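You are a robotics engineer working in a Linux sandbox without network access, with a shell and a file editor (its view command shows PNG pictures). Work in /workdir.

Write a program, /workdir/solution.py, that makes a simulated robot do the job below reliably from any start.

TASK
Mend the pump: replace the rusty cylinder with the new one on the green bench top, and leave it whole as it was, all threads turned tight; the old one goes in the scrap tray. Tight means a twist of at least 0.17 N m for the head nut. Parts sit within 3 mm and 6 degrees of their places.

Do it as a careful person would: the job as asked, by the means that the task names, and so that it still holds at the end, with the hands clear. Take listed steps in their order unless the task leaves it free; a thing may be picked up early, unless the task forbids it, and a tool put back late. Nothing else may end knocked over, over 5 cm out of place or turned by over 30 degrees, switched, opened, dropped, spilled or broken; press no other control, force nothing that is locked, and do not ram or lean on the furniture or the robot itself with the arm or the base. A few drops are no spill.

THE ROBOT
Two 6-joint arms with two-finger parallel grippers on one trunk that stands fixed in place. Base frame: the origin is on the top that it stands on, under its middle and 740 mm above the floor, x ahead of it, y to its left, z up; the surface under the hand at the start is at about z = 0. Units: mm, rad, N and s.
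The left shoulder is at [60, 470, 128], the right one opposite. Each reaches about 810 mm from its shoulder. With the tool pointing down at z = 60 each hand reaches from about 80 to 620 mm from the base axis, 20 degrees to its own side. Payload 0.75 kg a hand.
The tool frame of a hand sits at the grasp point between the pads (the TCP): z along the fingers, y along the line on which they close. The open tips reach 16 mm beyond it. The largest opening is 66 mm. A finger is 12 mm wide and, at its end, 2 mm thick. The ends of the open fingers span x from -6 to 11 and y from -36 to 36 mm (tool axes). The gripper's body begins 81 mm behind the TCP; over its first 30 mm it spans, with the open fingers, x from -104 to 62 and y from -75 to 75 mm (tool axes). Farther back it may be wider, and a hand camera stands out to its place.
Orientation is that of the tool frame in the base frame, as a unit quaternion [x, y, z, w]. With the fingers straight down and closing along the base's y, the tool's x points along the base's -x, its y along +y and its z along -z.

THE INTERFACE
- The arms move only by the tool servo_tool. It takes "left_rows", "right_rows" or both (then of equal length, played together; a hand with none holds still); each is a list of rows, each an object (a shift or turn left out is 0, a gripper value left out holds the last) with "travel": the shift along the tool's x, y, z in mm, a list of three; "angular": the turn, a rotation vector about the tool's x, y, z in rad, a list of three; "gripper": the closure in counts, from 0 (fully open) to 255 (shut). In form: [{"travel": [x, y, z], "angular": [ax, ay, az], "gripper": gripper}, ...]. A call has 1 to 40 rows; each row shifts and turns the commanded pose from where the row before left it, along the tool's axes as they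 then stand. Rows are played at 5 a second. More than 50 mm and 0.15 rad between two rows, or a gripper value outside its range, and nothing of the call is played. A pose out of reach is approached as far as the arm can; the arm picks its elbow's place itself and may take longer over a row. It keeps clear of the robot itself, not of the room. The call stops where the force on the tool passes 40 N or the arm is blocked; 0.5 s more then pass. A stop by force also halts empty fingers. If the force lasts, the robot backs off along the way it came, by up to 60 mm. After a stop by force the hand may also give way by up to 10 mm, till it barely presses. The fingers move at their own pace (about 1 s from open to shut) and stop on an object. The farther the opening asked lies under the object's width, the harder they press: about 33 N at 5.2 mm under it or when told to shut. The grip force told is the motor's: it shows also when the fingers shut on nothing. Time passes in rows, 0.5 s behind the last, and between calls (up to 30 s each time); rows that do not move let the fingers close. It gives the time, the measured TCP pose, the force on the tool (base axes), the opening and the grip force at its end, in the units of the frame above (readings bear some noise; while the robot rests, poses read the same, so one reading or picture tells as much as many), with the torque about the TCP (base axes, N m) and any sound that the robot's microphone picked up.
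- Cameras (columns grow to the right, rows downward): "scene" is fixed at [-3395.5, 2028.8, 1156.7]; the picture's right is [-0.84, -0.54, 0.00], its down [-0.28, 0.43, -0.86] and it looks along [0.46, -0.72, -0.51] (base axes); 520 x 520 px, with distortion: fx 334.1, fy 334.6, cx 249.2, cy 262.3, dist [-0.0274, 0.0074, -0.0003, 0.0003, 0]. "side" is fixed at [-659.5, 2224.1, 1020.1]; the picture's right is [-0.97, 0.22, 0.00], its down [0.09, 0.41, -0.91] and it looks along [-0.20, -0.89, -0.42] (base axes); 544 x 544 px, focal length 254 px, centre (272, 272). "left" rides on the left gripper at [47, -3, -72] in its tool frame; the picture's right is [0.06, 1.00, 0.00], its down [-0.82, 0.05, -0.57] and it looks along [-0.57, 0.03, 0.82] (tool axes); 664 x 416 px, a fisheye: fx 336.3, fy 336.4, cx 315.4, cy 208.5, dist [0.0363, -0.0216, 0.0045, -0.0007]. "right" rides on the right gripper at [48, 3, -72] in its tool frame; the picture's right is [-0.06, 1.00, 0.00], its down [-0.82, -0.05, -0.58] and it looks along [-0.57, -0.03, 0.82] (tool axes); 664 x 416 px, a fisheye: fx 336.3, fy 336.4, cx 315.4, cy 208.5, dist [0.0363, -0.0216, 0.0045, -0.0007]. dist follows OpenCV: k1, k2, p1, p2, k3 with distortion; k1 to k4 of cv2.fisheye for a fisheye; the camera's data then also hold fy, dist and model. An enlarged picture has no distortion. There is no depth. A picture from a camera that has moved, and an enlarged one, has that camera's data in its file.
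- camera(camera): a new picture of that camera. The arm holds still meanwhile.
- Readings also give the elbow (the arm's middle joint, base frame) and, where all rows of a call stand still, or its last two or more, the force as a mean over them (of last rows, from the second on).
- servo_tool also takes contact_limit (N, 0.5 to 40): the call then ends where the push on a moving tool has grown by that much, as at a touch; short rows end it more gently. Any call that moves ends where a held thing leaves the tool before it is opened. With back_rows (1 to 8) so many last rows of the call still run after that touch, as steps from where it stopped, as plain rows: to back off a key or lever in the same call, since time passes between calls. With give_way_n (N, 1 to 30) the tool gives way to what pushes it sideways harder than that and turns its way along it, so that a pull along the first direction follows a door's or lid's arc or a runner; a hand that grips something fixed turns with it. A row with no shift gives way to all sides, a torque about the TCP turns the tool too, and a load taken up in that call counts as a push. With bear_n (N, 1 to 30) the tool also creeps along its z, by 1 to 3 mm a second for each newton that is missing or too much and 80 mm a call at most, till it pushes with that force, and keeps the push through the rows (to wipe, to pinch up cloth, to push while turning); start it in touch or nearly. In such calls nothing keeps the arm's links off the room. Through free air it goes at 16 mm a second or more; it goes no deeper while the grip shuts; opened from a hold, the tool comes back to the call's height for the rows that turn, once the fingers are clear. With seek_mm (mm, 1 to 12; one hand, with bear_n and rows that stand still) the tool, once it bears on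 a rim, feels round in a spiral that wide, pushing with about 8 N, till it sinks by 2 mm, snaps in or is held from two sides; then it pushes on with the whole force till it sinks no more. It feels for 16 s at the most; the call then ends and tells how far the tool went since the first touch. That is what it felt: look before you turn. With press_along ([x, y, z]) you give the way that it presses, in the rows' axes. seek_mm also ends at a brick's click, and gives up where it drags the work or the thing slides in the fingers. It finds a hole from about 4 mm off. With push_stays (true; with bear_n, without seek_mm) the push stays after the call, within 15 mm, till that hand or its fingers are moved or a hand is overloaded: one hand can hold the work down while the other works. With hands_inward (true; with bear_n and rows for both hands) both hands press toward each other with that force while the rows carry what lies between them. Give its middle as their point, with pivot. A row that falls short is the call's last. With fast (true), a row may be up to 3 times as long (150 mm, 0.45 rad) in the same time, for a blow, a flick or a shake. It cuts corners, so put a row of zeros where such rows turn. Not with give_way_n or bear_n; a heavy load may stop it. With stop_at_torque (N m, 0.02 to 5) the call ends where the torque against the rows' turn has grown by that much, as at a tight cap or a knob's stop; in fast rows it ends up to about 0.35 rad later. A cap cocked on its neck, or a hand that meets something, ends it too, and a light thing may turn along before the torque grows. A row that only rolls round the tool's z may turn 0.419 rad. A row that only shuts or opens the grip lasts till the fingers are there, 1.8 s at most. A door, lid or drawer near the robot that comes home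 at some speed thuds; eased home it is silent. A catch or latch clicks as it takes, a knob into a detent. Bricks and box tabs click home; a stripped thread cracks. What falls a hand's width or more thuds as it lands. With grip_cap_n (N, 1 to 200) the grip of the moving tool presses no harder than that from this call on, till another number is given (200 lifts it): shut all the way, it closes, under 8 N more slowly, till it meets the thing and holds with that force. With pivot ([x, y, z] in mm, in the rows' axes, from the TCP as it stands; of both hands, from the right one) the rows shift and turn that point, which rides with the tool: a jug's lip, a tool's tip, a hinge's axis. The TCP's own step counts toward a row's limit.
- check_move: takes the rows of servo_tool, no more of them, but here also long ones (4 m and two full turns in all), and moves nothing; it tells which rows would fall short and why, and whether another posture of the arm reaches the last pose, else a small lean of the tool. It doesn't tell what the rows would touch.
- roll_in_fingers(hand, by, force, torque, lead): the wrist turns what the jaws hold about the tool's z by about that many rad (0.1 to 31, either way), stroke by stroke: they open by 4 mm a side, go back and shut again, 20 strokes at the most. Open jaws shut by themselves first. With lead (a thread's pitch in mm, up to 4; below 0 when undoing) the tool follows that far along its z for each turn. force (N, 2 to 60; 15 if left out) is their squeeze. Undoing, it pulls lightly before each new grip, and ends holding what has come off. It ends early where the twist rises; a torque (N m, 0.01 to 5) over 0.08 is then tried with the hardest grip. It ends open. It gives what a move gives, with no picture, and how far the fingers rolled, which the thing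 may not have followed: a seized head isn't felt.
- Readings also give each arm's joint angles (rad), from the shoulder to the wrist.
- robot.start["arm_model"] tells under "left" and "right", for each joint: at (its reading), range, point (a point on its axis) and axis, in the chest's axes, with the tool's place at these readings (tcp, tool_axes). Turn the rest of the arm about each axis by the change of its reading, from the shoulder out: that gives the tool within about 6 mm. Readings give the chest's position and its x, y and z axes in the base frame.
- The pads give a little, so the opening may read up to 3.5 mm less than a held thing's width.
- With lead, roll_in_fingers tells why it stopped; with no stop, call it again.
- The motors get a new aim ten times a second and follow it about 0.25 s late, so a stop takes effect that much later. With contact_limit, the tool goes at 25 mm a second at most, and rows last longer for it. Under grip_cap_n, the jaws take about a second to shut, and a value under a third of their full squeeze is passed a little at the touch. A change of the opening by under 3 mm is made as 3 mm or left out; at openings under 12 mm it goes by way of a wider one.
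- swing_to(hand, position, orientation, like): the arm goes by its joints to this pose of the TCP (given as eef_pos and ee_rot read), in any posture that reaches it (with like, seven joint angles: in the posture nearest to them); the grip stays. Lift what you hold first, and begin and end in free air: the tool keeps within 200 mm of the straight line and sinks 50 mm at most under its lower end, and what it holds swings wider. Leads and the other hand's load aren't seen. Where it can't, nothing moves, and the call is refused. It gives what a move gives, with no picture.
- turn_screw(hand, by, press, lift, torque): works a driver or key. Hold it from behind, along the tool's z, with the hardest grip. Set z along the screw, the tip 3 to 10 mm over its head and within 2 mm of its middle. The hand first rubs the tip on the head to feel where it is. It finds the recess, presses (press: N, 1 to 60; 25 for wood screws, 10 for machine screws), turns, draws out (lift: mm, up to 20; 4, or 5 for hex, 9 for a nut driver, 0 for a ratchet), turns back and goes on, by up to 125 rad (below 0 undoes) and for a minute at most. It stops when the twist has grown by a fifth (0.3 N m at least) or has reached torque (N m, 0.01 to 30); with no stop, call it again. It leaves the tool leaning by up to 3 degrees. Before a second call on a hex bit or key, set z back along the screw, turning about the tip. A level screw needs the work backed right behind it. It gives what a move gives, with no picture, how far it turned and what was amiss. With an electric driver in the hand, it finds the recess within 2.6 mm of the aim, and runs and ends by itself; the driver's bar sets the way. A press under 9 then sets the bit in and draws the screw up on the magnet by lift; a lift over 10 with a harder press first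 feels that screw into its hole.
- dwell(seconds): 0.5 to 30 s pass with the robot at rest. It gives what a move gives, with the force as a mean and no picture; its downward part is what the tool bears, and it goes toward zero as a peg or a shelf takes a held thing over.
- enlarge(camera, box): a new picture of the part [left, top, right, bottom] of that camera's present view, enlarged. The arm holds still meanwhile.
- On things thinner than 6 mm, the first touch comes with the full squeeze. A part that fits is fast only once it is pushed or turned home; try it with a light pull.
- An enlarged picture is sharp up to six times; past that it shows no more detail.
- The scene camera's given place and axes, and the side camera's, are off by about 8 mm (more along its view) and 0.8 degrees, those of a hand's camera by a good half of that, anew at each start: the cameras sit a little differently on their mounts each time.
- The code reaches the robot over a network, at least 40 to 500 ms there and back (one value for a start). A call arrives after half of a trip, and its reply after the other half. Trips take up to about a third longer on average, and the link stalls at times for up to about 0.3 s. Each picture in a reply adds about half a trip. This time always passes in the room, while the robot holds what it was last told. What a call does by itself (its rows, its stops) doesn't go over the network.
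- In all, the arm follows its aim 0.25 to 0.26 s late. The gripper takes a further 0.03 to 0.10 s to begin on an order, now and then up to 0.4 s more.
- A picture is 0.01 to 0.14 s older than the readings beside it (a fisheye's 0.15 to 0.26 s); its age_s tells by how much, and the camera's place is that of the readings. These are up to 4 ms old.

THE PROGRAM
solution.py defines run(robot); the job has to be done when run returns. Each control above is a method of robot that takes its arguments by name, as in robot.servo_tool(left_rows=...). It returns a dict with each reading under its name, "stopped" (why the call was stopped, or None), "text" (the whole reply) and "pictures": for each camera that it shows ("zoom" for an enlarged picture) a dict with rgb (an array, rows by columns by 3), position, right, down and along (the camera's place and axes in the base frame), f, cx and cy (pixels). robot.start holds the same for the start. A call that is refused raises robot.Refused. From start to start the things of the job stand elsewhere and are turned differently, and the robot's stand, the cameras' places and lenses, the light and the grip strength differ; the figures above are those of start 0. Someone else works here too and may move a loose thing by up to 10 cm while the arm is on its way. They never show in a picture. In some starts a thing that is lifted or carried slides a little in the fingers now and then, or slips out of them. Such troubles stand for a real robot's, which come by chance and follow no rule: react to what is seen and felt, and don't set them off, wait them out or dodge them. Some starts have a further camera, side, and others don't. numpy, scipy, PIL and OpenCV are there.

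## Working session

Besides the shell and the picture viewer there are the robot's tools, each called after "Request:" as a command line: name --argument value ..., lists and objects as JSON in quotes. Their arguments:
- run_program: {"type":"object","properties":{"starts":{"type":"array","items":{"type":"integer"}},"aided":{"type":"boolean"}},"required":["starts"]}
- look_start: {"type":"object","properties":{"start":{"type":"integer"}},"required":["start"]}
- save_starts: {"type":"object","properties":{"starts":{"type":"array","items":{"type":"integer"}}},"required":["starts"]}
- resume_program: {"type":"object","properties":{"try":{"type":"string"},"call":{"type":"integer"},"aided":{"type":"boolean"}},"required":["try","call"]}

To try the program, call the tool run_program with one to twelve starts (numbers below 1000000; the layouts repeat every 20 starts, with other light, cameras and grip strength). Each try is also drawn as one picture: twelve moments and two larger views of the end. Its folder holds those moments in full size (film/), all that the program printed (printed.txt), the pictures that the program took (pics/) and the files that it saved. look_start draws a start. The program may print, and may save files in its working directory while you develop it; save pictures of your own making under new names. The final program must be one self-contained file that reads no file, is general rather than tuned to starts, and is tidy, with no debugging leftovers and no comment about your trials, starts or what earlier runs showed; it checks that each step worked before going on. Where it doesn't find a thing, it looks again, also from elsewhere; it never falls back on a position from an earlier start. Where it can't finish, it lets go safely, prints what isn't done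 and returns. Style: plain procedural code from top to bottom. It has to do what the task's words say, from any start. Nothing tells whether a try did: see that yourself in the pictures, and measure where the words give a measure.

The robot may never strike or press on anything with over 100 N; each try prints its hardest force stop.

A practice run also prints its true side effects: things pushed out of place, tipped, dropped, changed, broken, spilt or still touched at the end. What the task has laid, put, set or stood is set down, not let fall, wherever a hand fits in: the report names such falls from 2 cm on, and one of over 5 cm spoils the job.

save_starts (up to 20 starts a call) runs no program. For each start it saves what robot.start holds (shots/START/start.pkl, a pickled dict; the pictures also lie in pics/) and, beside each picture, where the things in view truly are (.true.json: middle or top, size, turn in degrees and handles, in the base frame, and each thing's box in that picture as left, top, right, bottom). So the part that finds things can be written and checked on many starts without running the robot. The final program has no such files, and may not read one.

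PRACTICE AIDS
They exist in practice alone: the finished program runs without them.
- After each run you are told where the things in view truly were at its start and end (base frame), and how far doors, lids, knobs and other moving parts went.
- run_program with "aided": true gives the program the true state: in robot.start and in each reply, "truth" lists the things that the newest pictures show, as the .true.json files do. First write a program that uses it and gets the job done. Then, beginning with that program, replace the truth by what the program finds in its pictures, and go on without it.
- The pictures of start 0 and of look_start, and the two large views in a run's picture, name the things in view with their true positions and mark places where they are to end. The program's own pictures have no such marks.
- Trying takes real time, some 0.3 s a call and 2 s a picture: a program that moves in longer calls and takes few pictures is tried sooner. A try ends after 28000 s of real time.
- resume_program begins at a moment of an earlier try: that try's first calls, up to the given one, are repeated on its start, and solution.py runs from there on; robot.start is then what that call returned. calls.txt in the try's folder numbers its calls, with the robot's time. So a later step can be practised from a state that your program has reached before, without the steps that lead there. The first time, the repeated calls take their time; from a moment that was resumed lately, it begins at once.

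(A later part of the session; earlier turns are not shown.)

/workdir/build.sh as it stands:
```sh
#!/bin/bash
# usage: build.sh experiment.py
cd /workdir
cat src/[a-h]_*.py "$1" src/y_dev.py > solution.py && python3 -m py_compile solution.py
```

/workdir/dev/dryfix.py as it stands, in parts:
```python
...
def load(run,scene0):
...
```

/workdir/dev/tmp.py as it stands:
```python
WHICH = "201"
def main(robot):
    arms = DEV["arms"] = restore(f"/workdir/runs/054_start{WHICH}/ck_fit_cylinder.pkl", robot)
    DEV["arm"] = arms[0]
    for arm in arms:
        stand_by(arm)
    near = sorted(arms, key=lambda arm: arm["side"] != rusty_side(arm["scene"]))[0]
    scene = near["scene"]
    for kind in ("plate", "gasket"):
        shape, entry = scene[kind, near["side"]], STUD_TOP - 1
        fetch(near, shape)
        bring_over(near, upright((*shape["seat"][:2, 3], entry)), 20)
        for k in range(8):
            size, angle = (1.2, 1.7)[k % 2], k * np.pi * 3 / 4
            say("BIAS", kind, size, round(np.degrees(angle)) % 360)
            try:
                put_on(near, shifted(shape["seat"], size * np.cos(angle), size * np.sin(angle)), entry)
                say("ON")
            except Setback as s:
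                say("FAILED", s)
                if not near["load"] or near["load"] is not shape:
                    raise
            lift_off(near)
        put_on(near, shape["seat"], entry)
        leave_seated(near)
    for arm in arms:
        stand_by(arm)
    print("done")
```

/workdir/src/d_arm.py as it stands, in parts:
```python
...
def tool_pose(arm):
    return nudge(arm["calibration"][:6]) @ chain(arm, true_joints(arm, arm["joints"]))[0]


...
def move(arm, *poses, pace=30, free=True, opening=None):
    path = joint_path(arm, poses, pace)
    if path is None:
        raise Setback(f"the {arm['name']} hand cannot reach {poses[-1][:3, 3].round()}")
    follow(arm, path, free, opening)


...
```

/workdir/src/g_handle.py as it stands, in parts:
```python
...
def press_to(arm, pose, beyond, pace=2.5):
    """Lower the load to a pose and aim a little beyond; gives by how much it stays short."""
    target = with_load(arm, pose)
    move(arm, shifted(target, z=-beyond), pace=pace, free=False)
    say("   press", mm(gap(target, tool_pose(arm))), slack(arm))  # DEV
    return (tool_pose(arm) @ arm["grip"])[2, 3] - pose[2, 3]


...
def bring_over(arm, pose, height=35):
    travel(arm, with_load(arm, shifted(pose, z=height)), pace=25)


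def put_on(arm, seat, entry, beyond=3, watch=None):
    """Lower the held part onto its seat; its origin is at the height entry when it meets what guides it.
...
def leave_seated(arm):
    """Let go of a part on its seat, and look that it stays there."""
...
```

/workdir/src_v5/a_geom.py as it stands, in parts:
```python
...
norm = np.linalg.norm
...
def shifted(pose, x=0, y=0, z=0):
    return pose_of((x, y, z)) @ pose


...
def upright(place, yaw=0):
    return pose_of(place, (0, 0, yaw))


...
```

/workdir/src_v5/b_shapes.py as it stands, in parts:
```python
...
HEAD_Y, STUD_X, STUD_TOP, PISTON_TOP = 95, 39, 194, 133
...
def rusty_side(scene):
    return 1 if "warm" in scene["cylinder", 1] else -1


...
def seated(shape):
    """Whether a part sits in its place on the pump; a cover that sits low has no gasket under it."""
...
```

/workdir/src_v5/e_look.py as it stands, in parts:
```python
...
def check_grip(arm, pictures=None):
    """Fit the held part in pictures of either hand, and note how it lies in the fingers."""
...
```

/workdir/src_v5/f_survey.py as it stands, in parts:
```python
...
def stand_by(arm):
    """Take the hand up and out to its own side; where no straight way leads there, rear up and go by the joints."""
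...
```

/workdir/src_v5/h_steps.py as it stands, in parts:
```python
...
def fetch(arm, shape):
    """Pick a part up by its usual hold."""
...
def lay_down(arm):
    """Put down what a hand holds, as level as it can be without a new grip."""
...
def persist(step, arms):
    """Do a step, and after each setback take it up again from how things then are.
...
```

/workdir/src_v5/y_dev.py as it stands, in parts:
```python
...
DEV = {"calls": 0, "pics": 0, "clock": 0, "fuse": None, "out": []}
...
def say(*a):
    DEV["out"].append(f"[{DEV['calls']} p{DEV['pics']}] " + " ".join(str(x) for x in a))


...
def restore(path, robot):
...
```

```bash
cd /workdir; awk '/BIAS plate 1.2 180/,/BIAS plate 1.7 315/' runs/064_start201/dev.txt | grep -v truth | cut -c1-150 | head -50; echo; awk '/BIAS plate 1.2 0/,/BIAS plate 1.7 135/' runs/064_start201/dev.txt | grep -v truth | cut -c1-150; tail -22 runs/064_start201/dev.txt | cut -c1-170
```

```text
[181 p52] BIAS plate 1.2 180
[183 p53]    grip left 0.88 107 plate [ 0. -0.  0.] [-0.   0.1  0. ] at [ -1.1  95.1 213.7] 0.1
[185 p54]    grip left 0.89 108 plate [-0. -0.  0.] [ 0.1 -0.1 -0. ] at [ -1.8  94.5 198.1] 0.1
[188 p54]   above [-0.6 -0.2  0.2] [-0.   0.1 -0. ]
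[189 p54]    press [-1.2 -1.1  3. ] [-0.8 -0.1 -0.2] F [0.9, -2.2, 4.8] slack [-3  7  5  0  2  0] open 55.6
[190 p55]    grip left 0.89 109 plate [0. 0. 0.] [ 0.   0.6 -0. ] at [ -2.3  93.6 192. ] 1.0
[193 p56]    grip left 0.88 107 plate [ 0.  0. -0.] [-0.1  0.1  0. ] at [ -1.9  94.6 212.2] 0.1
[195 p57]    grip left 0.88 107 plate [-0.  -0.   0.1] [ 0.  -0.1 -0. ] at [ -2.   94.1 197.8] 0.1
[198 p57]   above [ 0.1 -0.1  0.3] [-0.1 -0.1 -0.1]
[199 p57]    press [ 0.2 -0.3  3. ] [-0.7 -0.1 -0.1] F [-0.7, -1.4, 2.3] slack [ 1  7  5  0 -1  2] open 55.6
[200 p58]    grip left 0.85 103 plate [ 0.1 -0.  -0.1] [0.  0.7 0. ] at [ -1.1  94.5 192. ] 0.9
[203 p59]    grip left 0.87 106 plate [ 0.   0.  -0.1] [-0.1  0.1  0. ] at [  0.2  95.1 213.1] 0.3
[205 p60]    grip left 0.87 106 plate [-0. -0.  0.] [-0.  -0.1 -0. ] at [  0.1  94.5 197.7] 0.2
[208 p60]   above [-0.  -0.1  0.5] [-0.  -0.1  0. ]
[209 p60]    press [-0.6 -0.8  2.6] [-0.4 -0.1 -0.3] F [-0.5, -4.2, 6.5] slack [-2  3  9  0 -5  2] open 55.6
[210 p61]    grip left 0.85 104 plate [ 0. -0. -0.] [ 0.   0.6 -0. ] at [ -1.   94.1 191.6] 0.7
[213 p62]    grip left 0.87 107 plate [ 0.1  0.  -0.1] [-0.1  0.1  0. ] at [ -1.3  96.1 213.8] 0.2
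[215 p63]    grip left 0.87 106 plate [-0.  -0.   0.1] [ 0.  -0.1 -0. ] at [ -1.3  95.2 198.9] 0.2
[217 p63]   above [ 0.1 -0.  -0.2] [ 0. -0. -0.]
[218 p63]    press [-0.  -0.9  2.6] [-0.4 -0.1 -0. ] F [-0.8, -1.7, 4.7] slack [-1  2  9  1 -5 -1] open 55.6
[219 p64]    grip left 0.89 109 plate [ 0.  -0.  -0.1] [ 0.1  0.6 -0. ] at [ -1.3  94.7 191.7] 0.7
[222 p65]    grip left 0.86 108 plate [ 0.  0. -0.] [-0.1  0.1  0. ] at [ -2.5  94.7 213.1] 0.2
[224 p66]    grip left 0.89 110 plate [-0. -0.  0.] [ 0.1 -0.  -0. ] at [ -2.   94.4 196.9] 0.1
[227 p66]   above [-0.  -0.5 -0.3] [-0.   0.   0.1]
[228 p66]    press [0.1 0.3 2.8] [-0.6 -0.  -0.1] F [0.4, 1.9, 0.8] slack [ 1  9  3 -1 -1  3] open 55.6
[229 p67]    grip left 0.86 108 plate [-0.  0.  0.] [-0. -0. -0.] at [ -1.9  95.1 191.8] 0.6
[232 p68]    grip left 0.87 111 plate [ 0.   0.  -0.1] [-0.1  0.1  0. ] at [ -1.3  96.1 213.4] 0.2
[234 p69]    grip left 0.88 110 plate [-0. -0.  0.] [ 0.1 -0.1 -0. ] at [ -1.2  93.2 198.1] 0.2
[237 p69]   above [-0.1  0.1 -0.6] [-0.   0.  -0.1]
[238 p69]    press [-0.3 -0.4  3.2] [-0.6 -0.  -0.2] F [0.1, -2.5, 5.1] slack [-1  6  7  0 -3  3] open 55.6
[239 p70]    grip left 0.86 109 plate [ 0.1 -0.  -0. ] [-0.   0.6  0. ] at [ -1.6  93.6 192.3] 0.8
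[240 p70] FAILED the plate does not go on
[243 p71]    grip left 0.89 114 plate [ 0.  0. -0.] [-0.1  0.1  0. ] at [ -1.8  93.5 212. ] 0.8
[243 p71] BIAS plate 1.7 315

[16 p3] BIAS plate 1.2 0
[18 p4]    grip left 0.82 98 plate [-0.1 -0.1  0.1] [ 0.1 -0.1  0.1] at [  0.1  95.4 214.3] 0.4
[20 p5]    grip left 0.85 102 plate [ 0.  0. -0.] [-0.1 -0.  -0. ] at [  1.   95.4 199.4] 0.0
[21 p5]   above [-0.2  0.1 -0.3] [-0.1 -0.  -0.1]
[22 p5]    press [-0.1 -0.6 -0.1] [ 0.1  0.  -0.1] F [0.7, -4.0, -0.3] slack [ 0 -3  6  0 -4  1] open 55.6
[23 p6]    grip left 0.85 102 plate [-0. -0.  0.] [-0.  0.  0.] at [  1.2  94.4 188.9] 0.1
[24 p6]    press [-0.1 -0.3  1.6] [-0.3 -0.  -0.1] F [0.0, -2.7, 2.5] slack [ 0  3  5 -1 -4  2] open 55.6
[25 p6]    press [-0.1 -0.5  7.3] [-0.9 -0.1 -0.1] F [1.1, -2.7, 11.0] slack [  0  12  14  -1 -10   2] open 55.6
[28 p7]    grip left 0.85 102 plate [ 0. -0. -0.] [-0.   0.1 -0. ] at [  1.5  95.  212.6] 0.1
[30 p8]    grip left 0.86 103 plate [ 0.  0. -0.] [-0.1 -0.  -0. ] at [  1.6  94.8 198.5] 0.2
[31 p8]   above [0.3 0.1 0.1] [-0.  -0.2 -0.2]
[32 p8]    press [-0.1  0.1 -0.4] [-0.  -0.   0.1] F [0.5, -4.4, 0.6] slack [-1  0  1  0 -2 -2] open 55.6
[33 p9]    grip left 0.86 103 plate [-0. -0.  0.] [0.1 0.  0. ] at [  1.1  95.1 188.6] 0.1
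[34 p9]    press [-0.6  0.5 -0.7] [-0.1  0.1  0.1] F [-0.4, 0.9, -3.6] slack [ 0  3 -3 -2  1 -1] open 55.6
[35 p9]    press [ 0.1  1.3 -1. ] [ 0.1 -0.1  0. ] F [-2.0, 0.7, -3.1] slack [ 0  3 -4  2 -1 -1] open 55.6
[36 p9]    press [-0.2 -0.2 -0.3] [-0.  -0.  -0.2] F [0.2, -2.8, 7.7] slack [-1  2  7  0 -8  2] open 55.6
[36 p9] ON
[39 p10]    grip left 0.90 108 plate [-0.1 -0.  -0.3] [ 0.4 -0.1 -0. ] at [  1.3  95.3 205.9] 0.6
[39 p10] BIAS plate 1.7 135
[681 p200]   ! servo_tool  ['heard: thud']
[681 p200] FAILED the gasket slipped out of the fingers
[681 p200] Traceback (most recent call last):
  File "solution.py", line 2264, in run
    main(Spy(robot))
    ~~~~^^^^^^^^^^^^
  File "solution.py", line 2124, in main
    put_on(near, shifted(shape["seat"], size * np.cos(angle), size * np.sin(angle)), entry)
    ~~~~~~^^^^^^^^^^^^^^^^^^^^^^^^^^^^^^^^^^^^^^^^^^^^^^^^^^^^^^^^^^^^^^^^^^^^^^^^^^^^^^^^^
  File "solution.py", line 1494, in put_on
    move(arm, with_load(arm, shifted(above, z=height)), pace=6)
    ~~~~^^^^^^^^^^^^^^^^^^^^^^^^^^^^^^^^^^^^^^^^^^^^^^^^^^^^^^^
  File "solution.py", line 744, in move
    follow(arm, path, free, opening)
    ~~~~~~^^^^^^^^^^^^^^^^^^^^^^^^^^
  File "solution.py", line 724, in follow
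    send(arm, rows)
    ~~~~^^^^^^^^^^^
  File "solution.py", line 677, in send
    raise Setback(f"the {load['kind']} slipped out of the fingers")
<run_path>.Setback: the gasket slipped out of the fingers
```

```bash
cd /workdir; cat > dev/tslide.py <<'E'
def main(robot):
    arms = DEV["arms"] = restore(f"/workdir/runs/054_start{WHICH}/ck_fit_cylinder.pkl", robot)
    DEV["arm"] = arms[0]
    for arm in arms:
        stand_by(arm)
    near = sorted(arms, key=lambda arm: arm["side"] != rusty_side(arm["scene"]))[0]
    scene = near["scene"]
    entry = STUD_TOP - 1

    def slide(shape):
        fetch(near, shape)
        over = upright((*shape["seat"][:2, 3], entry))
        bring_over(near, shifted(over, y=5), 20)
        start = near["grip"][2, 3]
        for depth in (24, 28, 32, 36):
            press_to(near, shifted(over, y=5), depth)
            move(near, shifted(tool_pose(near), z=30), pace=6)
            check_grip(near)
            say("SLID", start - near["grip"][2, 3], near["opening"])
            if start - near["grip"][2, 3] > 8:
                break

    def step(near, far):
        for kind in ("plate", "gasket"):
            shape = scene[kind, near["side"]]
            if seated(shape):
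                continue
            if kind == "gasket" and not done:
                slide(shape)
                done.append(1)
                stand_by(near)
                lay_down(near)
                say("LAID")
                slide(shape)
            else:
                fetch(near, shape)
                bring_over(near, upright((*shape["seat"][:2, 3], entry)), 20)
            put_on(near, shape["seat"], entry)
            leave_seated(near)
            say("SEATED")
    done = []
    persist(step, arms)
    persist(build_head, arms)
    for arm in arms:
        stand_by(arm)
    print("done")
E
(echo 'WHICH = "214"'; cat dev/tslide.py) > dev/tmp.py; ./build.sh dev/tmp.py
```

```text
(no output)
```

Request:
resume_program --try "054_start214" --call 232

```text
start 214: the program ran to its end; ended at 1643 s after 539 calls; force stops 0; side effects: none; picture: runs/065_start214/film.png
truly, at the start (base frame, mm): cylinder middle [70.0, -255.0, 25.0], turned 145.0 degrees; valve plate middle [125.0, 125.0, 154.0], turned -90.0 degrees; head gasket middle [125.0, 125.0, 160.0], turned -90.0 degrees; head cover middle [125.0, 125.0, 176.0], turned -90.0 degrees; cylinder middle [125.0, -65.0, 125.0], turned -90.0 degrees; valve plate middle [125.0, -65.0, 154.0], turned -90.0 degrees; head gasket middle [125.0, -65.0, 160.0], turned -90.0 degrees; head cover middle [125.0, -65.0, 175.0], turned -90.0 degrees; copper pipe middle [125.0, 30.0, 203.0], turned -90.0 degrees; head nut middle [86.0, 125.0, 194.0], turned -90.0 degrees; head nut middle [164.0, 125.0, 194.0], turned -90.0 degrees; head nut middle [86.0, -65.0, 194.0], turned -90.0 degrees; head nut middle [164.0, -65.0, 194.0], turned -90.0 degrees; rusty cylinder middle [125.0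, 125.0, 125.0], turned -90.0 degrees; pump scrap top [283.0, 216.0, 4.0], turned -81.0 degrees; scrap tray middle [283.0, 216.0, 13.0], turned -81.0 degrees
truly, at the end (base frame, mm): cylinder middle [125.0, 125.0, 125.0], turned 179.0 degrees; valve plate middle [125.0, 124.0, 154.0], turned -90.0 degrees; head gasket middle [125.0, 124.0, 160.0], turned 90.0 degrees; head cover middle [125.0, 125.0, 176.0], turned -90.0 degrees; cylinder middle [125.0, -65.0, 125.0], turned -90.0 degrees; valve plate middle [125.0, -65.0, 154.0], turned -90.0 degrees; head gasket middle [125.0, -65.0, 160.0], turned -90.0 degrees; head cover middle [125.0, -65.0, 175.0], turned -90.0 degrees; copper pipe middle [126.0, -66.0, 189.0], turned 179.0 degrees; head nut middle [-17.0, 159.0, 10.0], turned 32.0 degrees; head nut middle [314.0, 102.0, 10.0], turned -54.0 degrees; head nut middle [86.0, -65.0, 194.0], turned -90.0 degrees; head nut middle [164.0, -65.0, 194.0], turned -90.0 degrees; rusty cylinder middle [281.0, 215.0, 29.0], turned -90.0 degrees; leaflet middle [330.0, -208.0, 133.0], turned -94.0 degrees; scrap tray middle [283.0, 216.0, 13.0], turned -81.0 degrees
Setback: the gasket slipped out of the fingers.
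Setback: the gasket slipped out of the fingers.
Setback: the gasket slipped out of the fingers.
Setback: the gasket slipped out of the fingers.
Setback: the gasket slipped out of the fingers.
Setback: the gasket slipped out of the fingers.
done
```

```bash
cd /workdir; d=$(ls -d runs/*_start214 | tail -1); grep -vE "truth" $d/dev.txt | cut -c1-150 | tail -70
```

```text
[396 p100]    press [  0.7  -4.8 -33.1] [-0.9 -0.1  0.1] F [0.8, -10.2, 3.5] slack [ 0 -3 14 -1  6 -2] open 55.4
[398 p101]    grip left 0.56 40 gasket [ 0.1 -0.3  8.8] [-0.3  0.8 -0. ] at [  0.8  94.2 181.1] 0.9
[398 p101] SLID -6.9913222929931855 55.4
[400 p102]    grip left 0.28 22 gasket [0. 0. 0.] [0. 0. 0.] at [ 94.3 305.  294.8] 0.9
[403 p103]    locate left 0.00 0 [0. 0. 0.] [0. 0. 0.]
[403 p103]    grip left 0.29 23 gasket [0. 0. 0.] [0. 0. 0.] at [125.2 340.5  35.1] 0.5
[405 p103]    press [-0.8 -1.9 -1.7] [-0.1 -0.1 -0.1] F [6.1, -0.8, -0.9] slack [-8  2 -1 -2  1 -4] open 54.4
[406 p103]    press [-0.2 -1.1 -3.9] [-0.1 -0.3  0.1] F [1.9, 1.2, 0.0] slack [-6  6 -1  2  1 -9] open 54.4
[407 p103]    press [-0.7 -1.4 -7.8] [-0.4 -0.3 -0.3] F [-0.6, -1.3, 4.4] slack [-4  5 -5 -5  6  5] open 54.4
[408 p103]    press [ 0.9 -1.7 -7.3] [-0.5 -0.8  0.3] F [-5.7, -1.4, 17.7] slack [-4 20  1 -2 -5 -8] open 54.4
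[412 p104]    spot left 0.90 76 gasket [1.8 0.3 6.9] [-0.  -0.1 -0.1] at [127.6 338.6  -0.4]
[412 p104] LAID
[415 p105]    spot left 0.94 73 gasket [-0.8  0.3  0.6] [0.  0.1 0. ] at [126.9 338.9   0.3]
[417 p106]    locate left 0.00 0 [0. 0. 0.] [0. 0. 0.]
[417 p106]    spot left 0.95 74 gasket [-0.3  0.2 -0.5] [ 0.1  0.2 -0.1] at [126.6 339.1  -0.2]
[420 p106] close in gasket [ 0.  -0.8  1.1] [0.  0.  0.1]
[421 p106] grab gasket 57.8
[424 p107]    locate left 0.00 0 [0. 0. 0.] [0. 0. 0.]
[424 p107]    grip left 0.96 75 gasket [ 0.4 -0.  -0.3] [ 0.1  0.6 -0.1] at [126.4 339.   29.2] 0.1
[426 p107]   ! servo_tool stopped in row 19 (left hand): the held thing left the tool; the commanded pose is now the measured one []
[426 p107] SETBACK step the gasket slipped out of the fingers
[426 p107] CHECKPOINT call426
[428 p107]   ! servo_tool  ['heard: thud']
[441 p111]   guess gasket 4 0.94 0.60 [ -6. 203.   2.] 0
[450 p114] closely gasket 3 0.88 0.59 [ -6. 203.   2.] 0
[450 p114]    found left 
[453 p114] set right gasket left width 23.8 pick -22.0 set -22.0 tilt 0.0 to 0.0 [125. 340.   0.] fails 0.0
[455 p115]    spot left 1.00 95 gasket [0.4 0.4 0. ] [-0.   0.  -0.1] at [ -5.4 203.    0.5]
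[457 p116]    spot left 1.00 88 gasket [ 0.4 -0.3 -0.4] [0.  0.  0.1] at [ -5.  202.8   0.1]
[462 p116] close in gasket [-0.7 -0.1 -0.8] [ 0.2 -0.1  0.4]
[463 p116] grab gasket 22.8
[466 p117]    grip left 0.92 69 gasket [0.3 0.1 0.3] [-0.   0.2  0.1] at [ -9.  214.2  34.4] 0.2
[468 p118]    grip left 0.89 67 gasket [-0.1 -0.1  0.1] [ 0.1 -0.1  0. ] at [127.2 336.5  38.8] 0.6
[470 p118]    press [ 0.8  0.3 -1.1] [-0.  -0.3  0.3] F [4.8, 1.7, 4.6] slack [ 1  4 -1  0  2 -2] open 22.8
[471 p118]    press [ 0.4  0.  -1.1] [-0.3 -0.3  0.3] F [-7.0, 3.6, 13.6] slack [ 4 13  0 -2 -8 -2] open 22.8
[475 p119]    spot left 0.99 94 gasket [-2.9  1.2  0.8] [ 0.1  0.1 -0.2] at [122.8 341.4  -0. ]
[479 p120]    spot left 0.97 76 gasket [-0.   0.7  1. ] [ 0.   0.  -0.2] at [122.7 342.1   0.9]
[481 p121]    locate left 0.00 0 [0. 0. 0.] [0. 0. 0.]
[481 p121]    spot left 1.00 78 gasket [-0.6 -0.3 -0.6] [0.1 0.1 0. ] at [122.1 341.7   0.4]
[486 p121] close in gasket [-2.6 -0.1 -0.1] [ 0.1  0.3 -0.3]
[487 p121] grab gasket 57.8
[490 p122]    locate left 0.00 0 [0. 0. 0.] [0. 0. 0.]
[490 p122]    grip left 0.98 79 gasket [-0.1 -0.   0.4] [-0.2 -0.2  0.1] at [121.2 340.9  30.1] 0.2
[493 p123]    grip left 0.83 67 gasket [-0.3  0.4  0.7] [-0.4 -0.5 -0.2] at [  0.5  93.2 215.4] 0.6
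[495 p124]    grip left 0.83 67 gasket [-0.   0.   0.1] [-0.2 -0.2 -0.1] at [  1.4  94.9 198.3] 0.2
[498 p124]   above [0.1 0.3 0.4] [ 0.1 -0.   0.1]
[499 p124]    press [-0.2 -0.   0.5] [0.1 0.1 0.1] F [1.4, -2.2, 1.7] slack [ 0 -1  6 -1 -7 -1] open 57.8
[500 p125]    grip left 0.90 73 gasket [ 0.  0. -0.] [-0.2  0.1  0.1] at [ -0.   94.9 189.5] 0.5
[501 p125]    press [-0.2 -0.6 -1.8] [ 0.2 -0.   0. ] F [0.6, -1.0, -0.3] slack [-2 -4  2  2 -1 -2] open 57.8
[502 p125]    press [-0.  -0.4 -0.9] [ 0.   0.1 -0.1] F [0.3, -3.0, 1.6] slack [ 1 -1  3 -3 -2  2] open 57.8
[503 p125]    press [-0.2 -0.5 -0.8] [0.2 0.1 0. ] F [0.4, -0.7, 5.2] slack [  0  -2  10  -1 -12   0] open 57.8
[507 p126]    spot left 0.93 65 gasket [-0.3 -1.1 -0.2] [-0.  -0.   0.1] at [ -0.3  93.9 157.8]
[507 p126] SEATED
[510 p127]    locate left 0.00 0 [0. 0. 0.] [0. 0. 0.]
[510 p127]    spot left 0.95 163 cover [ 0.4 -0.5 -0. ] [ 0.  -0.   0.2] at [201.2 443.9  -3.5]
[512 p128]    locate left 0.00 0 [0. 0. 0.] [0. 0. 0.]
[512 p128]    spot left 0.95 168 cover [-0.2 -0.2 -0.6] [-0.1 -0.1  0.1] at [201.  443.7  -4.1]
[517 p128] close in cover [-1.2  1.6  0.3] [ 0.2  0.4 -0. ]
[518 p128] grab cover 55.8
[521 p129]    locate left 0.00 0 [0. 0. 0.] [0. 0. 0.]
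[521 p129]    grip left 0.92 171 cover [0.7 0.1 0.3] [-0.1 -0.1 -0. ] at [200.5 444.3  24.9] 0.3
[524 p130]    grip left 0.92 168 cover [-0. -0.  0.] [ 0.1  0.  -0. ] at [ -0.6  94.9 206. ] 0.3
[526 p131]    grip left 0.92 169 cover [ 0.  0. -0.] [-0.  0. -0.] at [  1.5  93.5 194.9] 0.1
[529 p131]   above [ 0.3  0.7 -0.1] [0. 0. 0.]
[530 p131]    press [ 0.5  0.7 -0.5] [-0.1  0.1  0. ] F [0.3, -1.7, -0.7] slack [ 3  3 -2 -2  1  3] open 55.8
[531 p132]    grip left 0.94 172 cover [-0. -0.  0.] [ 0. -0.  0.] at [  0.5  95.6 184.4] 0.2
[532 p132]    press [-0.2  0.9  0.3] [-0.   0.1  0.1] F [0.2, 0.9, -4.6] slack [ 1  4  0 -1 -3 -2] open 55.8
[533 p132]    press [0.5 0.5 0.5] [-0.1  0.  -0. ] F [1.2, -4.7, -0.7] slack [ 2  3  1 -1 -2  3] open 55.8
[534 p132]    press [ 0.3  0.9 -0.2] [-0.2  0.   0.1] F [-0.2, 0.9, -0.4] slack [ 2  5  3 -1 -6  0] open 55.8
[538 p133]    spot left 0.93 162 cover [ 0.5  0.1 -0.3] [-0.  -0.1 -0.1] at [  0.5  95.1 157.7]
```

```bash
cd /workdir; d=$(ls -d runs/*_start214 | tail -1); grep -vE "truth|locate|spot|close in|found|CHECK" $d/dev.txt | cut -c1-150 | sed -n '14,125p'
```

```text
[34 p9]    grip left 0.96 113 plate [ 0. -0. -0.] [ 0.  0. -0.] at [ -1.   95.1 187.7] 0.1
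[35 p9]    press [-0.5 -0.5 -1.5] [ 0.   0.1 -0.1] F [0.2, 0.6, -2.0] slack [-1 -2  1 -1  0  0] open 55.5
[36 p9]    press [-0.1 -0.3 -0.5] [-0.1  0.1 -0.2] F [-0.2, 3.6, -3.7] slack [ 1  0  2 -2 -1  5] open 55.5
[37 p9]    press [ 0.  -0.6  0.1] [-0.2 -0.  -0.1] F [-1.3, 4.2, 2.0] slack [ 0  3  8  0 -6  3] open 55.5
[41 p10] SEATED
[52 p12] grab gasket 57.8
[55 p13]    grip left 0.94 170 gasket [-0.7  0.1 -0.4] [ 0.1 -0.1 -0.3] at [118.7 325.   30.1] 0.1
[56 p13]   ! servo_tool  ['heard: thud']
[56 p13] SETBACK step the gasket slipped out of the fingers
[70 p17]   guess gasket 4 0.83 0.13 [-150. -375.   23.] 23
[78 p19] closely gasket 2 0.04 0.02 [-144. -379.    3.] 177
[78 p19]   guess gasket 4 0.83 0.13 [-181. -377.   26.] 157
[88 p22] closely gasket 3 0.06 0.03 [-185. -394.   61.] 98
[88 p22]   guess gasket 4 0.67 0.11 [-199. -345.   34.] 157
[97 p25] closely gasket 3 0.06 0.02 [-200. -348.   29.] 90
[97 p25]   guess gasket 4 0.61 0.12 [ 77. 654.  50.] 68
[97 p25]   guess gasket 4 0.41 0.15 [ 10.  81. 172.] 36
[97 p25]   guess gasket 4 0.38 0.06 [ -3.  81. 130.] 75
[97 p25]   guess gasket 4 0.22 0.05 [-43.  97. 113.] 53
[97 p25]   guess gasket 4 0.28 0.08 [ 30.  94. 157.] 47
[97 p25]   guess gasket 4 0.27 0.08 [-24.  97. 135.] 45
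[97 p25]   guess gasket 4 0.22 0.06 [  1. 119. 163.] 50
[97 p25]   guess gasket 4 0.17 0.05 [-15. 134. 162.] 29
[97 p25]   guess gasket 4 0.28 0.11 [ -5.  56. 166.] 35
[99 p26]    grip left 0.90 163 cover [ 0.4 -0.   8.6] [ 0.1  1.1 -0.3] at [ 91.6 306.1 293.7] 1.2
[102 p27]    grip left 0.92 166 cover [-0.  0. -0.] [-0. -0. -0.] at [123.9 339.1  32. ] 0.5
[104 p27]    press [ 0.9 -0.7  4.5] [-0.4 -0.6  0.1] F [-10.0, 3.5, 18.2] slack [  1  25   4  -2 -17   1] open 55.6
[120 p32]   guess gasket 4 0.47 0.29 [ 38.  33. 217.] 4
[120 p32]   guess gasket 4 0.49 0.12 [  31. -119.  197.] 148
[120 p32]   guess gasket 4 0.48 0.14 [  47. -117.  198.] 31
[120 p32]   guess gasket 4 0.44 0.17 [ 25. -73. 225.] 31
[120 p32]   guess gasket 4 0.39 0.16 [107. 188.  53.] 89
[120 p32]   guess gasket 4 0.37 0.13 [ 41. -91. 211.] 35
[120 p32]   guess gasket 4 0.36 0.25 [-27.  70. 193.] 8
[120 p32]   guess gasket 4 0.34 0.18 [111. 159.  47.] 86
[120 p32]   guess gasket 4 0.31 0.19 [ 27.  71. 220.] 5
[120 p32]   guess gasket 4 0.22 0.13 [-34. 141. 203.] 7
[120 p32]   guess gasket 4 0.22 0.13 [  9. 139. 184.] 53
[120 p32]   guess gasket 4 0.27 0.19 [-67.  92. 195.] 8
[120 p32]   guess gasket 4 0.21 0.13 [-74.  76. 193.] 10
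[120 p32]   guess gasket 4 0.24 0.15 [-44. 123. 200.] 8
[123 p32] set right cover left width 55.5 pick -1.0 set 0.0 tilt 1.0 to 0.0 [200. 445.  -4.] fails 0.0
[131 p34] grab cover 55.6
[134 p35]    grip left 0.88 158 cover [ 0.  -0.   0.2] [-0.1 -0.3 -0.6] at [125.6 338.1  30.4] 0.2
[136 p36]    grip left 0.91 162 cover [ 0. -0.  0.] [ 0. -0.  0.] at [198.2 443.8  31. ] 0.7
[138 p36]    press [ 1.4 -0.1  0.1] [0.1 0.  0. ] F [-1.1, 1.5, 12.4] slack [ -2   1   8   3 -10  -4] open 55.6
[155 p41]   guess gasket 4 0.75 0.53 [105. 324.   3.] 1
[165 p44] closely gasket 3 0.69 0.48 [105. 323.   2.] 0
[177 p46] grab gasket 57.8
[180 p47]    grip left 0.96 76 gasket [-0.3  0.   0. ] [-0.1  0.1 -0.1] at [105.3 323.2  31. ] 0.2
[182 p47]   ! servo_tool stopped in row 18 (left hand): the held thing left the tool; the commanded pose is now the measured one []
[182 p47] SETBACK step the gasket slipped out of the fingers
[197 p51]   guess gasket 4 0.94 0.58 [-24. 253.   3.] 0
[207 p54] closely gasket 3 0.85 0.59 [-24. 253.   2.] 0
[219 p56] grab gasket 57.8
[222 p57]    grip left 0.96 75 gasket [-0.3 -0.   0.5] [-0.1 -0.1 -0.2] at [-24.5 253.9  29.7] 0.1
[224 p57]    press [ -0.3  -3.1 -19.9] [-1.2 -0.1  0.2] F [0.3, -9.8, 4.4] slack [-2  6  7 -2  8 -5] open 48.4
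[225 p57]   ! servo_tool stopped in row 7 (left hand): the held thing left the tool; the commanded pose is now the measured one []
[225 p57] SETBACK step the gasket slipped out of the fingers
[228 p57]   ! servo_tool  ['heard: thud']
[238 p61]   guess gasket 4 0.91 0.32 [105. 335.   3.] 1
[248 p64] closely gasket 3 0.78 0.55 [105. 334.   2.] 0
[258 p66] grab gasket 57.8
[261 p67]    grip left 0.90 71 gasket [ 0.1 -0.   0.7] [-0.1 -0.2 -0. ] at [104.8 336.3  29.1] 0.2
[263 p67]    press [ -1.4  -3.4 -21.4] [-0.8  0.1 -0.6] F [0.4, -5.7, 3.9] slack [-4  0  9 -4  4  8] open 49.4
[264 p67]   ! servo_tool stopped in row 9 (left hand): the held thing left the tool; the commanded pose is now the measured one []
[264 p67] SETBACK step the gasket slipped out of the fingers
[277 p71]   guess gasket 4 0.88 0.59 [ 17. 124. 162.] 26
[286 p74] closely gasket 3 0.90 0.62 [ 17. 125. 162.] 26
[289 p74] set right gasket left width 57.9 pick -31.0 set -7.0 tilt 26.0 to 0.0 [125. 340.   0.] fails 0.0
[299 p76] grab gasket 57.9
[302 p77]    grip left 0.83 119 gasket [ 0.3 -0.1 -0.8] [-0.4  0.3 -0.9] at [ 14.7 125.3 232.7] 24.6
[304 p78]    grip left 0.94 132 gasket [-0.  0.  0.] [ 0.1 -0.  -0. ] at [125.7 333.4  35. ] 1.0
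[306 p78]    press [ 0.4 -0.  -0. ] [-0.3 -0.5  0.2] F [-8.1, 6.0, 9.2] slack [ 1 12 -3 -1  1 -2] open 57.9
[319 p81] grab gasket 57.8
[322 p82]    grip left 0.91 72 gasket [ 0.5 -0.   0.8] [-0.  -0.1 -0. ] at [123.6 339.2  29.7] 0.3
[324 p82]   ! servo_tool stopped in row 18 (left hand): the held thing left the tool; the commanded pose is now the measured one []
[324 p82] SETBACK step the gasket slipped out of the fingers
[339 p86]   guess gasket 4 0.82 0.49 [ -1. 102. 188.] 82
[348 p89] closely gasket 3 0.88 0.52 [ -1. 102. 187.] 82
[351 p89] set right gasket left width 23.8 pick -45.0 set -38.0 tilt 82.0 to 0.0 [140. 340.   1.] fails 0.0
[361 p91] grab gasket 22.6
[364 p92]    grip left 0.83 86 gasket [-0.7  0.  -0.1] [-0.5 -2.1 -0.1] at [  0.4  99.7 235.8] 83.2
[366 p93]    grip left 0.93 96 gasket [-0.3 -0.   0.1] [-0.2  1.5 -0.1] at [138.2 337.2  37.7] 1.8
[368 p93]    press [ 0.6 -0.8  1.7] [-0.3 -0.3  0.2] F [1.4, 0.0, 1.4] slack [  0  15   4  -4 -11   5] open 22.6
[382 p96] grab gasket 57.8
[385 p97]    grip left 0.96 78 gasket [ 0.1 -0.   0.8] [-0.2 -0.1 -0.1] at [138.  341.4  28.7] 0.4
[387 p97]    press [  0.4  -5.3 -22.7] [-0.2 -0.1 -0.1] F [1.1, -1.7, 2.0] slack [ -2 -14  20   1  -3  -2] open 57.8
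[389 p98]    grip left 0.78 64 gasket [-0.3  0.1 -1.8] [ 0.4 -0.4 -0. ] at [  1.4  92.8 202. ] 0.8
[389 p98] SLID 1.7651870314439755 57.8
[390 p98]    press [  0.6  -4.8 -17.3] [-2.5 -0.5  0.2] F [-0.4, -4.1, 8.7] slack [ 0 18 14 -1 12 -4] open 55.4
[392 p99]    grip left 0.43 35 gasket [0. 0. 0.] [0. 0. 0.] at [  0.2  92.7 204.8] 2.4
[392 p99] SLID 1.7651870314439755 55.4
[393 p99]    press [  0.8  -5.1 -29.1] [-1.2 -0.2  0.2] F [0.1, -5.8, -0.7] slack [ 0 -2 12 -1 11 -3] open 55.4
[395 p100]    grip left 0.55 39 gasket [0. 0. 0.] [0. 0. 0.] at [  1.3  93.9 192.8] 1.1
[395 p100] SLID 1.7651870314439755 55.4
[396 p100]    press [  0.7  -4.8 -33.1] [-0.9 -0.1  0.1] F [0.8, -10.2, 3.5] slack [ 0 -3 14 -1  6 -2] open 55.4
[398 p101]    grip left 0.56 40 gasket [ 0.1 -0.3  8.8] [-0.3  0.8 -0. ] at [  0.8  94.2 181.1] 0.9
[398 p101] SLID -6.9913222929931855 55.4
[400 p102]    grip left 0.28 22 gasket [0. 0. 0.] [0. 0. 0.] at [ 94.3 305.  294.8] 0.9
[403 p103]    grip left 0.29 23 gasket [0. 0. 0.] [0. 0. 0.] at [125.2 340.5  35.1] 0.5
[405 p103]    press [-0.8 -1.9 -1.7] [-0.1 -0.1 -0.1] F [6.1, -0.8, -0.9] slack [-8  2 -1 -2  1 -4] open 54.4
[406 p103]    press [-0.2 -1.1 -3.9] [-0.1 -0.3  0.1] F [1.9, 1.2, 0.0] slack [-6  6 -1  2  1 -9] open 54.4
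[407 p103]    press [-0.7 -1.4 -7.8] [-0.4 -0.3 -0.3] F [-0.6, -1.3, 4.4] slack [-4  5 -5 -5  6  5] open 54.4
[408 p103]    press [ 0.9 -1.7 -7.3] [-0.5 -0.8  0.3] F [-5.7, -1.4, 17.7] slack [-4 20  1 -2 -5 -8] open 54.4
[412 p104] LAID
[421 p106] grab gasket 57.8
[424 p107]    grip left 0.96 75 gasket [ 0.4 -0.  -0.3] [ 0.1  0.6 -0.1] at [126.4 339.   29.2] 0.1
[426 p107]   ! servo_tool stopped in row 19 (left hand): the held thing left the tool; the commanded pose is now the measured one []
[426 p107] SETBACK step the gasket slipped out of the fingers
[428 p107]   ! servo_tool  ['heard: thud']
[441 p111]   guess gasket 4 0.94 0.60 [ -6. 203.   2.] 0
```

```bash
cd /workdir; d=$(ls -d runs/*_start214 | tail -1); grep -E "close in gasket|grab gasket|spot left.*gasket|SETB" $d/dev.txt | cut -c1-130; python3 - <<'E'
import pickle,glob,numpy as np
np.set_printoptions(suppress=True,precision=1,linewidth=200)
d=sorted(glob.glob('/workdir/runs/*_start214'))[-1]
L=pickle.load(open(d+'/log.pkl','rb'))
C={x['call']:x for x in L if x['kind']=='call'}
for c in (52,53,54,56,177,178,179,181,182,219,220,221,223,319,320,321,323,324,421,422,423,425,426,487,488,489,491,492):
    x=C[c]; r=x['reply']; rows=x['args'].get('left_rows',[])
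    print(c,x['name'],len(rows),r.get('left_eef_pos'),r.get('left_grip_width'),r.get('left_finger_force'),r.get('left_ft_force'),(r.get('stopped') or '')[:30], 'max', max([np.linalg.norm(w.get('travel',[0])) for w in rows] or [0]).round(0) if rows else '')
E
```

```text
[44 p11]    spot left 0.97 187 gasket [ 0.3  0.5 -0. ] [0.  0.1 0. ] at [118.1 325.4   0.5]
[46 p12]    spot left 0.97 171 gasket [-0.6  0.2 -0.9] [ 0.1  0.1 -0.1] at [117.5 325.6  -0.4]
[51 p12] close in gasket [-0.8 -0.5  0.7] [-0.1  0.1 -0.2]
[52 p12] grab gasket 57.8
[56 p13] SETBACK step the gasket slipped out of the fingers
[169 p45]    spot left 0.96 75 gasket [-0.2  0.5  0.4] [-0.   0.1  0.2] at [105.2 323.5   0.9]
[171 p46]    spot left 0.95 76 gasket [-0.4 -0.2 -0.3] [ 0.   0.1 -0. ] at [104.8 323.2   0.6]
[176 p46] close in gasket [-0.2  0.2  0.1] [ 0.  -0.   0.1]
[177 p46] grab gasket 57.8
[182 p47] SETBACK step the gasket slipped out of the fingers
[211 p55]    spot left 1.00 78 gasket [-0.5  0.4  0.7] [ 0.   0.1 -0. ] at [-24.7 253.3   1.2]
[213 p56]    spot left 0.97 76 gasket [ 0.  -0.6  0. ] [ 0.   0.  -0.1] at [-24.7 252.8   1.2]
[218 p56] close in gasket [ 1.2 -0.5  0.3] [-0.1 -0.1 -0.2]
[219 p56] grab gasket 57.8
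[225 p57] SETBACK step the gasket slipped out of the fingers
[252 p65]    spot left 0.92 70 gasket [-0.5  0.7  0.2] [0.  0.1 0. ] at [104.4 335.1   0.7]
[254 p66]    spot left 0.96 75 gasket [ 0.4 -0.6  0.4] [ 0.   0.  -0.1] at [104.7 334.6   1.1]
[257 p66] close in gasket [-0.7  0.7 -0.2] [ 0.1  0.1 -0.3]
[258 p66] grab gasket 57.8
[264 p67] SETBACK step the gasket slipped out of the fingers
[291 p75]    spot left 0.86 122 gasket [-0.3  1.1 -0.6] [ 0.5 -0.2 -0.1] at [ 16.4 124.8 159.5]
[293 p76]    spot left 0.85 123 gasket [ 0.  -0.5 -1. ] [-0.6 -0.4  0.2] at [ 16.4 124.3 158.6]
[298 p76] close in gasket [-0.6 -0.4 -0. ] [-0.   0.1 -0.3]
[299 p76] grab gasket 57.9
[310 p79]    spot left 1.00 78 gasket [ 0.3 -0.5  0.2] [ 0.   0.  -0.3] at [125.7 339.2   0.7]
[314 p80]    spot left 0.97 76 gasket [-0.1  0.1 -0.1] [0. 0. 0.] at [125.6 339.3   0.6]
[316 p81]    spot left 0.97 77 gasket [ 0.6 -0.3  0.4] [ 0.  -0.  -0.1] at [126.2 339.    1.1]
[318 p81] close in gasket [-1.7  0.5 -0.6] [ 0.1  0.2 -0.3]
[319 p81] grab gasket 57.8
[324 p82] SETBACK step the gasket slipped out of the fingers
[353 p90]    spot left 0.88 151 gasket [-0.3 -0.4  0.3] [0.7 0.2 0.1] at [ -0.9  99.9 187.5]
[355 p91]    spot left 0.84 115 gasket [0.3 0.2 0.1] [ 0.6  0.3 -0.7] at [ -0.6 100.1 187.6]
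[360 p91] close in gasket [ 0.1  1.1 -1.6] [0.1 0.2 0.1]
[361 p91] grab gasket 22.6
[372 p94]    spot left 0.89 88 gasket [-0.  -0.6 -3.7] [ 0.  -0.  -0.1] at [139.1 339.4   0.9]
[376 p95]    spot left 0.97 76 gasket [ 0.2  0.5 -0.1] [0.  0.  0.1] at [139.3 339.9   0.9]
[378 p96]    spot left 0.96 75 gasket [-0.6  0.3 -0.2] [ 0.1  0.1 -0.1] at [138.7 340.2   0.6]
[381 p96] close in gasket [-1.8  1.5 -0.3] [ 0.1  0.1 -0.1]
[382 p96] grab gasket 57.8
[412 p104]    spot left 0.90 76 gasket [1.8 0.3 6.9] [-0.  -0.1 -0.1] at [127.6 338.6  -0.4]
[415 p105]    spot left 0.94 73 gasket [-0.8  0.3  0.6] [0.  0.1 0. ] at [126.9 338.9   0.3]
[417 p106]    spot left 0.95 74 gasket [-0.3  0.2 -0.5] [ 0.1  0.2 -0.1] at [126.6 339.1  -0.2]
[420 p106] close in gasket [ 0.  -0.8  1.1] [0.  0.  0.1]
[421 p106] grab gasket 57.8
[426 p107] SETBACK step the gasket slipped out of the fingers
[455 p115]    spot left 1.00 95 gasket [0.4 0.4 0. ] [-0.   0.  -0.1] at [ -5.4 203.    0.5]
[457 p116]    spot left 1.00 88 gasket [ 0.4 -0.3 -0.4] [0.  0.  0.1] at [ -5.  202.8   0.1]
[462 p116] close in gasket [-0.7 -0.1 -0.8] [ 0.2 -0.1  0.4]
[463 p116] grab gasket 22.8
[475 p119]    spot left 0.99 94 gasket [-2.9  1.2  0.8] [ 0.1  0.1 -0.2] at [122.8 341.4  -0. ]
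[479 p120]    spot left 0.97 76 gasket [-0.   0.7  1. ] [ 0.   0.  -0.2] at [122.7 342.1   0.9]
[481 p121]    spot left 1.00 78 gasket [-0.6 -0.3 -0.6] [0.1 0.1 0. ] at [122.1 341.7   0.4]
[486 p121] close in gasket [-2.6 -0.1 -0.1] [ 0.1  0.3 -0.3]
[487 p121] grab gasket 57.8
[507 p126]    spot left 0.93 65 gasket [-0.3 -1.1 -0.2] [-0.  -0.   0.1] at [ -0.3  93.9 157.8]
52 servo_tool 2 [244.2, 360.5, 16.4] 57.8 32.8 [-1.5, 0.2, 7.4]  max 0.0
53 servo_tool 6 [243.0, 361.1, 18.8] 57.8 32.7 [1.1, 0.5, -5.3]  max 7.0
54 servo_tool 8 [244.0, 359.3, 46.3] 57.8 33.1 [3.9, -5.1, -3.4]  max 6.0
56 servo_tool 29 [129.0, 143.2, 227.2] 55.6 33.1 [-0.5, 1.7, -4.2]  max 24.0
177 servo_tool 2 [230.8, 359.4, 16.4] 57.8 32.8 [1.6, -0.4, 0.4]  max 0.0
178 servo_tool 6 [230.5, 359.0, 22.0] 57.8 32.9 [2.6, -1.0, -2.3]  max 6.0
179 servo_tool 8 [230.4, 358.6, 46.4] 57.8 32.9 [-1.3, 1.2, -2.0]  max 6.0
181 servo_tool 29 [131.5, 142.6, 225.0] 57.8 32.7 [-0.5, -0.4, 1.3]  max 24.0
182 servo_tool 20 [128.1, 143.2, 185.5] 0.0 17.4 [0.3, 0.0, -0.1] stopped in row 18 (left hand): max 11.0
219 servo_tool 2 [108.2, 295.2, 16.6] 57.8 32.9 [0.7, -4.0, 0.5]  max 0.0
220 servo_tool 6 [108.5, 295.0, 23.4] 57.8 32.9 [0.9, -3.1, -1.5]  max 6.0
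221 servo_tool 7 [107.2, 295.5, 45.4] 57.8 33.0 [1.9, -2.1, -2.5]  max 6.0
223 servo_tool 24 [131.5, 142.6, 226.3] 57.8 33.2 [-1.0, 5.2, -4.4]  max 23.0
319 servo_tool 2 [250.1, 370.9, 16.6] 57.8 32.2 [-0.5, 0.0, 0.8]  max 0.0
320 servo_tool 6 [249.9, 371.0, 21.2] 57.8 33.2 [2.3, -1.7, -1.1]  max 5.0
321 servo_tool 8 [248.2, 370.5, 45.7] 57.8 33.1 [0.9, -1.1, -0.8]  max 5.0
323 servo_tool 29 [130.7, 143.3, 227.0] 57.8 33.0 [-0.2, 0.5, -0.2]  max 24.0
324 servo_tool 21 [128.4, 142.6, 187.3] 0.0 23.0 [-0.4, -0.9, -0.4] stopped in row 18 (left hand): max 6.0
421 servo_tool 2 [252.4, 372.4, 16.2] 57.8 32.8 [3.7, 1.8, 4.4]  max 0.0
422 servo_tool 6 [249.4, 373.3, 21.3] 57.8 32.9 [-0.5, 0.5, -0.8]  max 5.0
423 servo_tool 8 [252.3, 371.1, 45.3] 57.8 32.8 [0.1, 0.9, -2.8]  max 5.0
425 servo_tool 29 [130.5, 143.2, 224.8] 57.8 33.2 [-0.4, 5.5, -3.8]  max 24.0
426 servo_tool 20 [131.9, 142.2, 184.5] 0.0 18.6 [-1.3, -1.0, 0.8] stopped in row 19 (left hand): max 12.0
487 servo_tool 2 [246.0, 374.8, 16.7] 57.8 33.5 [-0.1, -0.3, 0.2]  max 0.0
488 servo_tool 6 [244.1, 374.5, 22.5] 57.8 33.2 [3.2, -0.3, -0.9]  max 6.0
489 servo_tool 8 [245.0, 374.0, 46.5] 57.8 33.3 [2.5, -1.0, -2.2]  max 5.0
491 servo_tool 32 [127.9, 139.8, 223.7] 57.8 33.3 [-1.2, 5.0, -5.2]  max 23.0
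492 servo_tool 5 [127.8, 136.0, 232.1] 57.8 32.6 [-1.5, 1.7, -2.1]  max 7.0
```

```bash
cd /workdir; sed -i 's/shifted(over, y=5)/shifted(over, x=6)/g; s/for depth in (24, 28, 32, 36)/for depth in (18, 22, 26, 30, 34)/' dev/tslide.py; (echo 'WHICH = "201"'; cat dev/tslide.py) > dev/tmp.py; ./build.sh dev/tmp.py
```

```text
(no output)
```

Request:
resume_program --try "054_start201" --call 238

```text
start 201: the program ran to its end; ended at 1719 s after 434 calls; force stops 0; side effects: none; picture: runs/066_start201/film.png
truly, at the start (base frame, mm): cylinder middle [179.0, -219.0, 25.0], turned 48.0 degrees; valve plate middle [125.0, 125.0, 154.0], turned -90.0 degrees; head gasket middle [125.0, 125.0, 160.0], turned -90.0 degrees; head cover middle [125.0, 125.0, 176.0], turned -90.0 degrees; cylinder middle [125.0, -65.0, 125.0], turned -90.0 degrees; valve plate middle [125.0, -65.0, 154.0], turned -90.0 degrees; head gasket middle [125.0, -65.0, 160.0], turned -90.0 degrees; head cover middle [125.0, -65.0, 175.0], turned -90.0 degrees; copper pipe middle [125.0, 30.0, 203.0], turned -90.0 degrees; head nut middle [164.0, 125.0, 194.0], turned -90.0 degrees; rusty cylinder middle [125.0, 125.0, 125.0], turned -90.0 degrees; pump scrap top [213.0, 317.0, 4.0], turned -95.0 degrees; leaflet middle [339.0, -265.0, 133.0], turned -90.0 degrees; scrap tray middle [213.0, 317.0, 13.0], turned -95.0 degrees
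truly, at the end (base frame, mm): cylinder middle [125.0, 125.0, 125.0], turned 34.0 degrees; valve plate middle [125.0, 124.0, 154.0], turned -90.0 degrees; head gasket middle [284.0, 441.0, 2.0], turned -141.0 degrees; head cover middle [298.0, 476.0, 17.0], turned -150.0 degrees; cylinder middle [125.0, -65.0, 125.0], turned -90.0 degrees; valve plate middle [125.0, -65.0, 154.0], turned -90.0 degrees; head gasket middle [125.0, -65.0, 160.0], turned -90.0 degrees; head cover middle [125.0, -65.0, 175.0], turned -90.0 degrees; copper pipe middle [125.0, -65.0, 189.0], turned -180.0 degrees; head nut middle [310.0, 189.0, 10.0], turned 122.0 degrees; head nut middle [86.0, -65.0, 194.0], turned -90.0 degrees; head nut middle [164.0, -65.0, 194.0], turned -90.0 degrees; rusty cylinder middle [215.0, 316.0, 29.0], turned -90.0 degrees; scrap tray middle [213.0, 317.0, 13.0], turned -95.0 degrees; leaflet middle [339.0, -265.0, 133.0], turned -90.0 degrees
Setback: the gasket slipped out of the fingers.
Setback: the cover is not where it was.
Setback: the cover is not where it was.
Setback: the cover is not where it was.
Setback: the cover is not where it was.
Setback: the cover is not where it was.
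Setback: the cover is not where it was.
Setback: the cover is not where it was.
Setback: the cover is not where it was.
Setback: the cover is not where it was.
EXC Trouble('there were too many setbacks')
```

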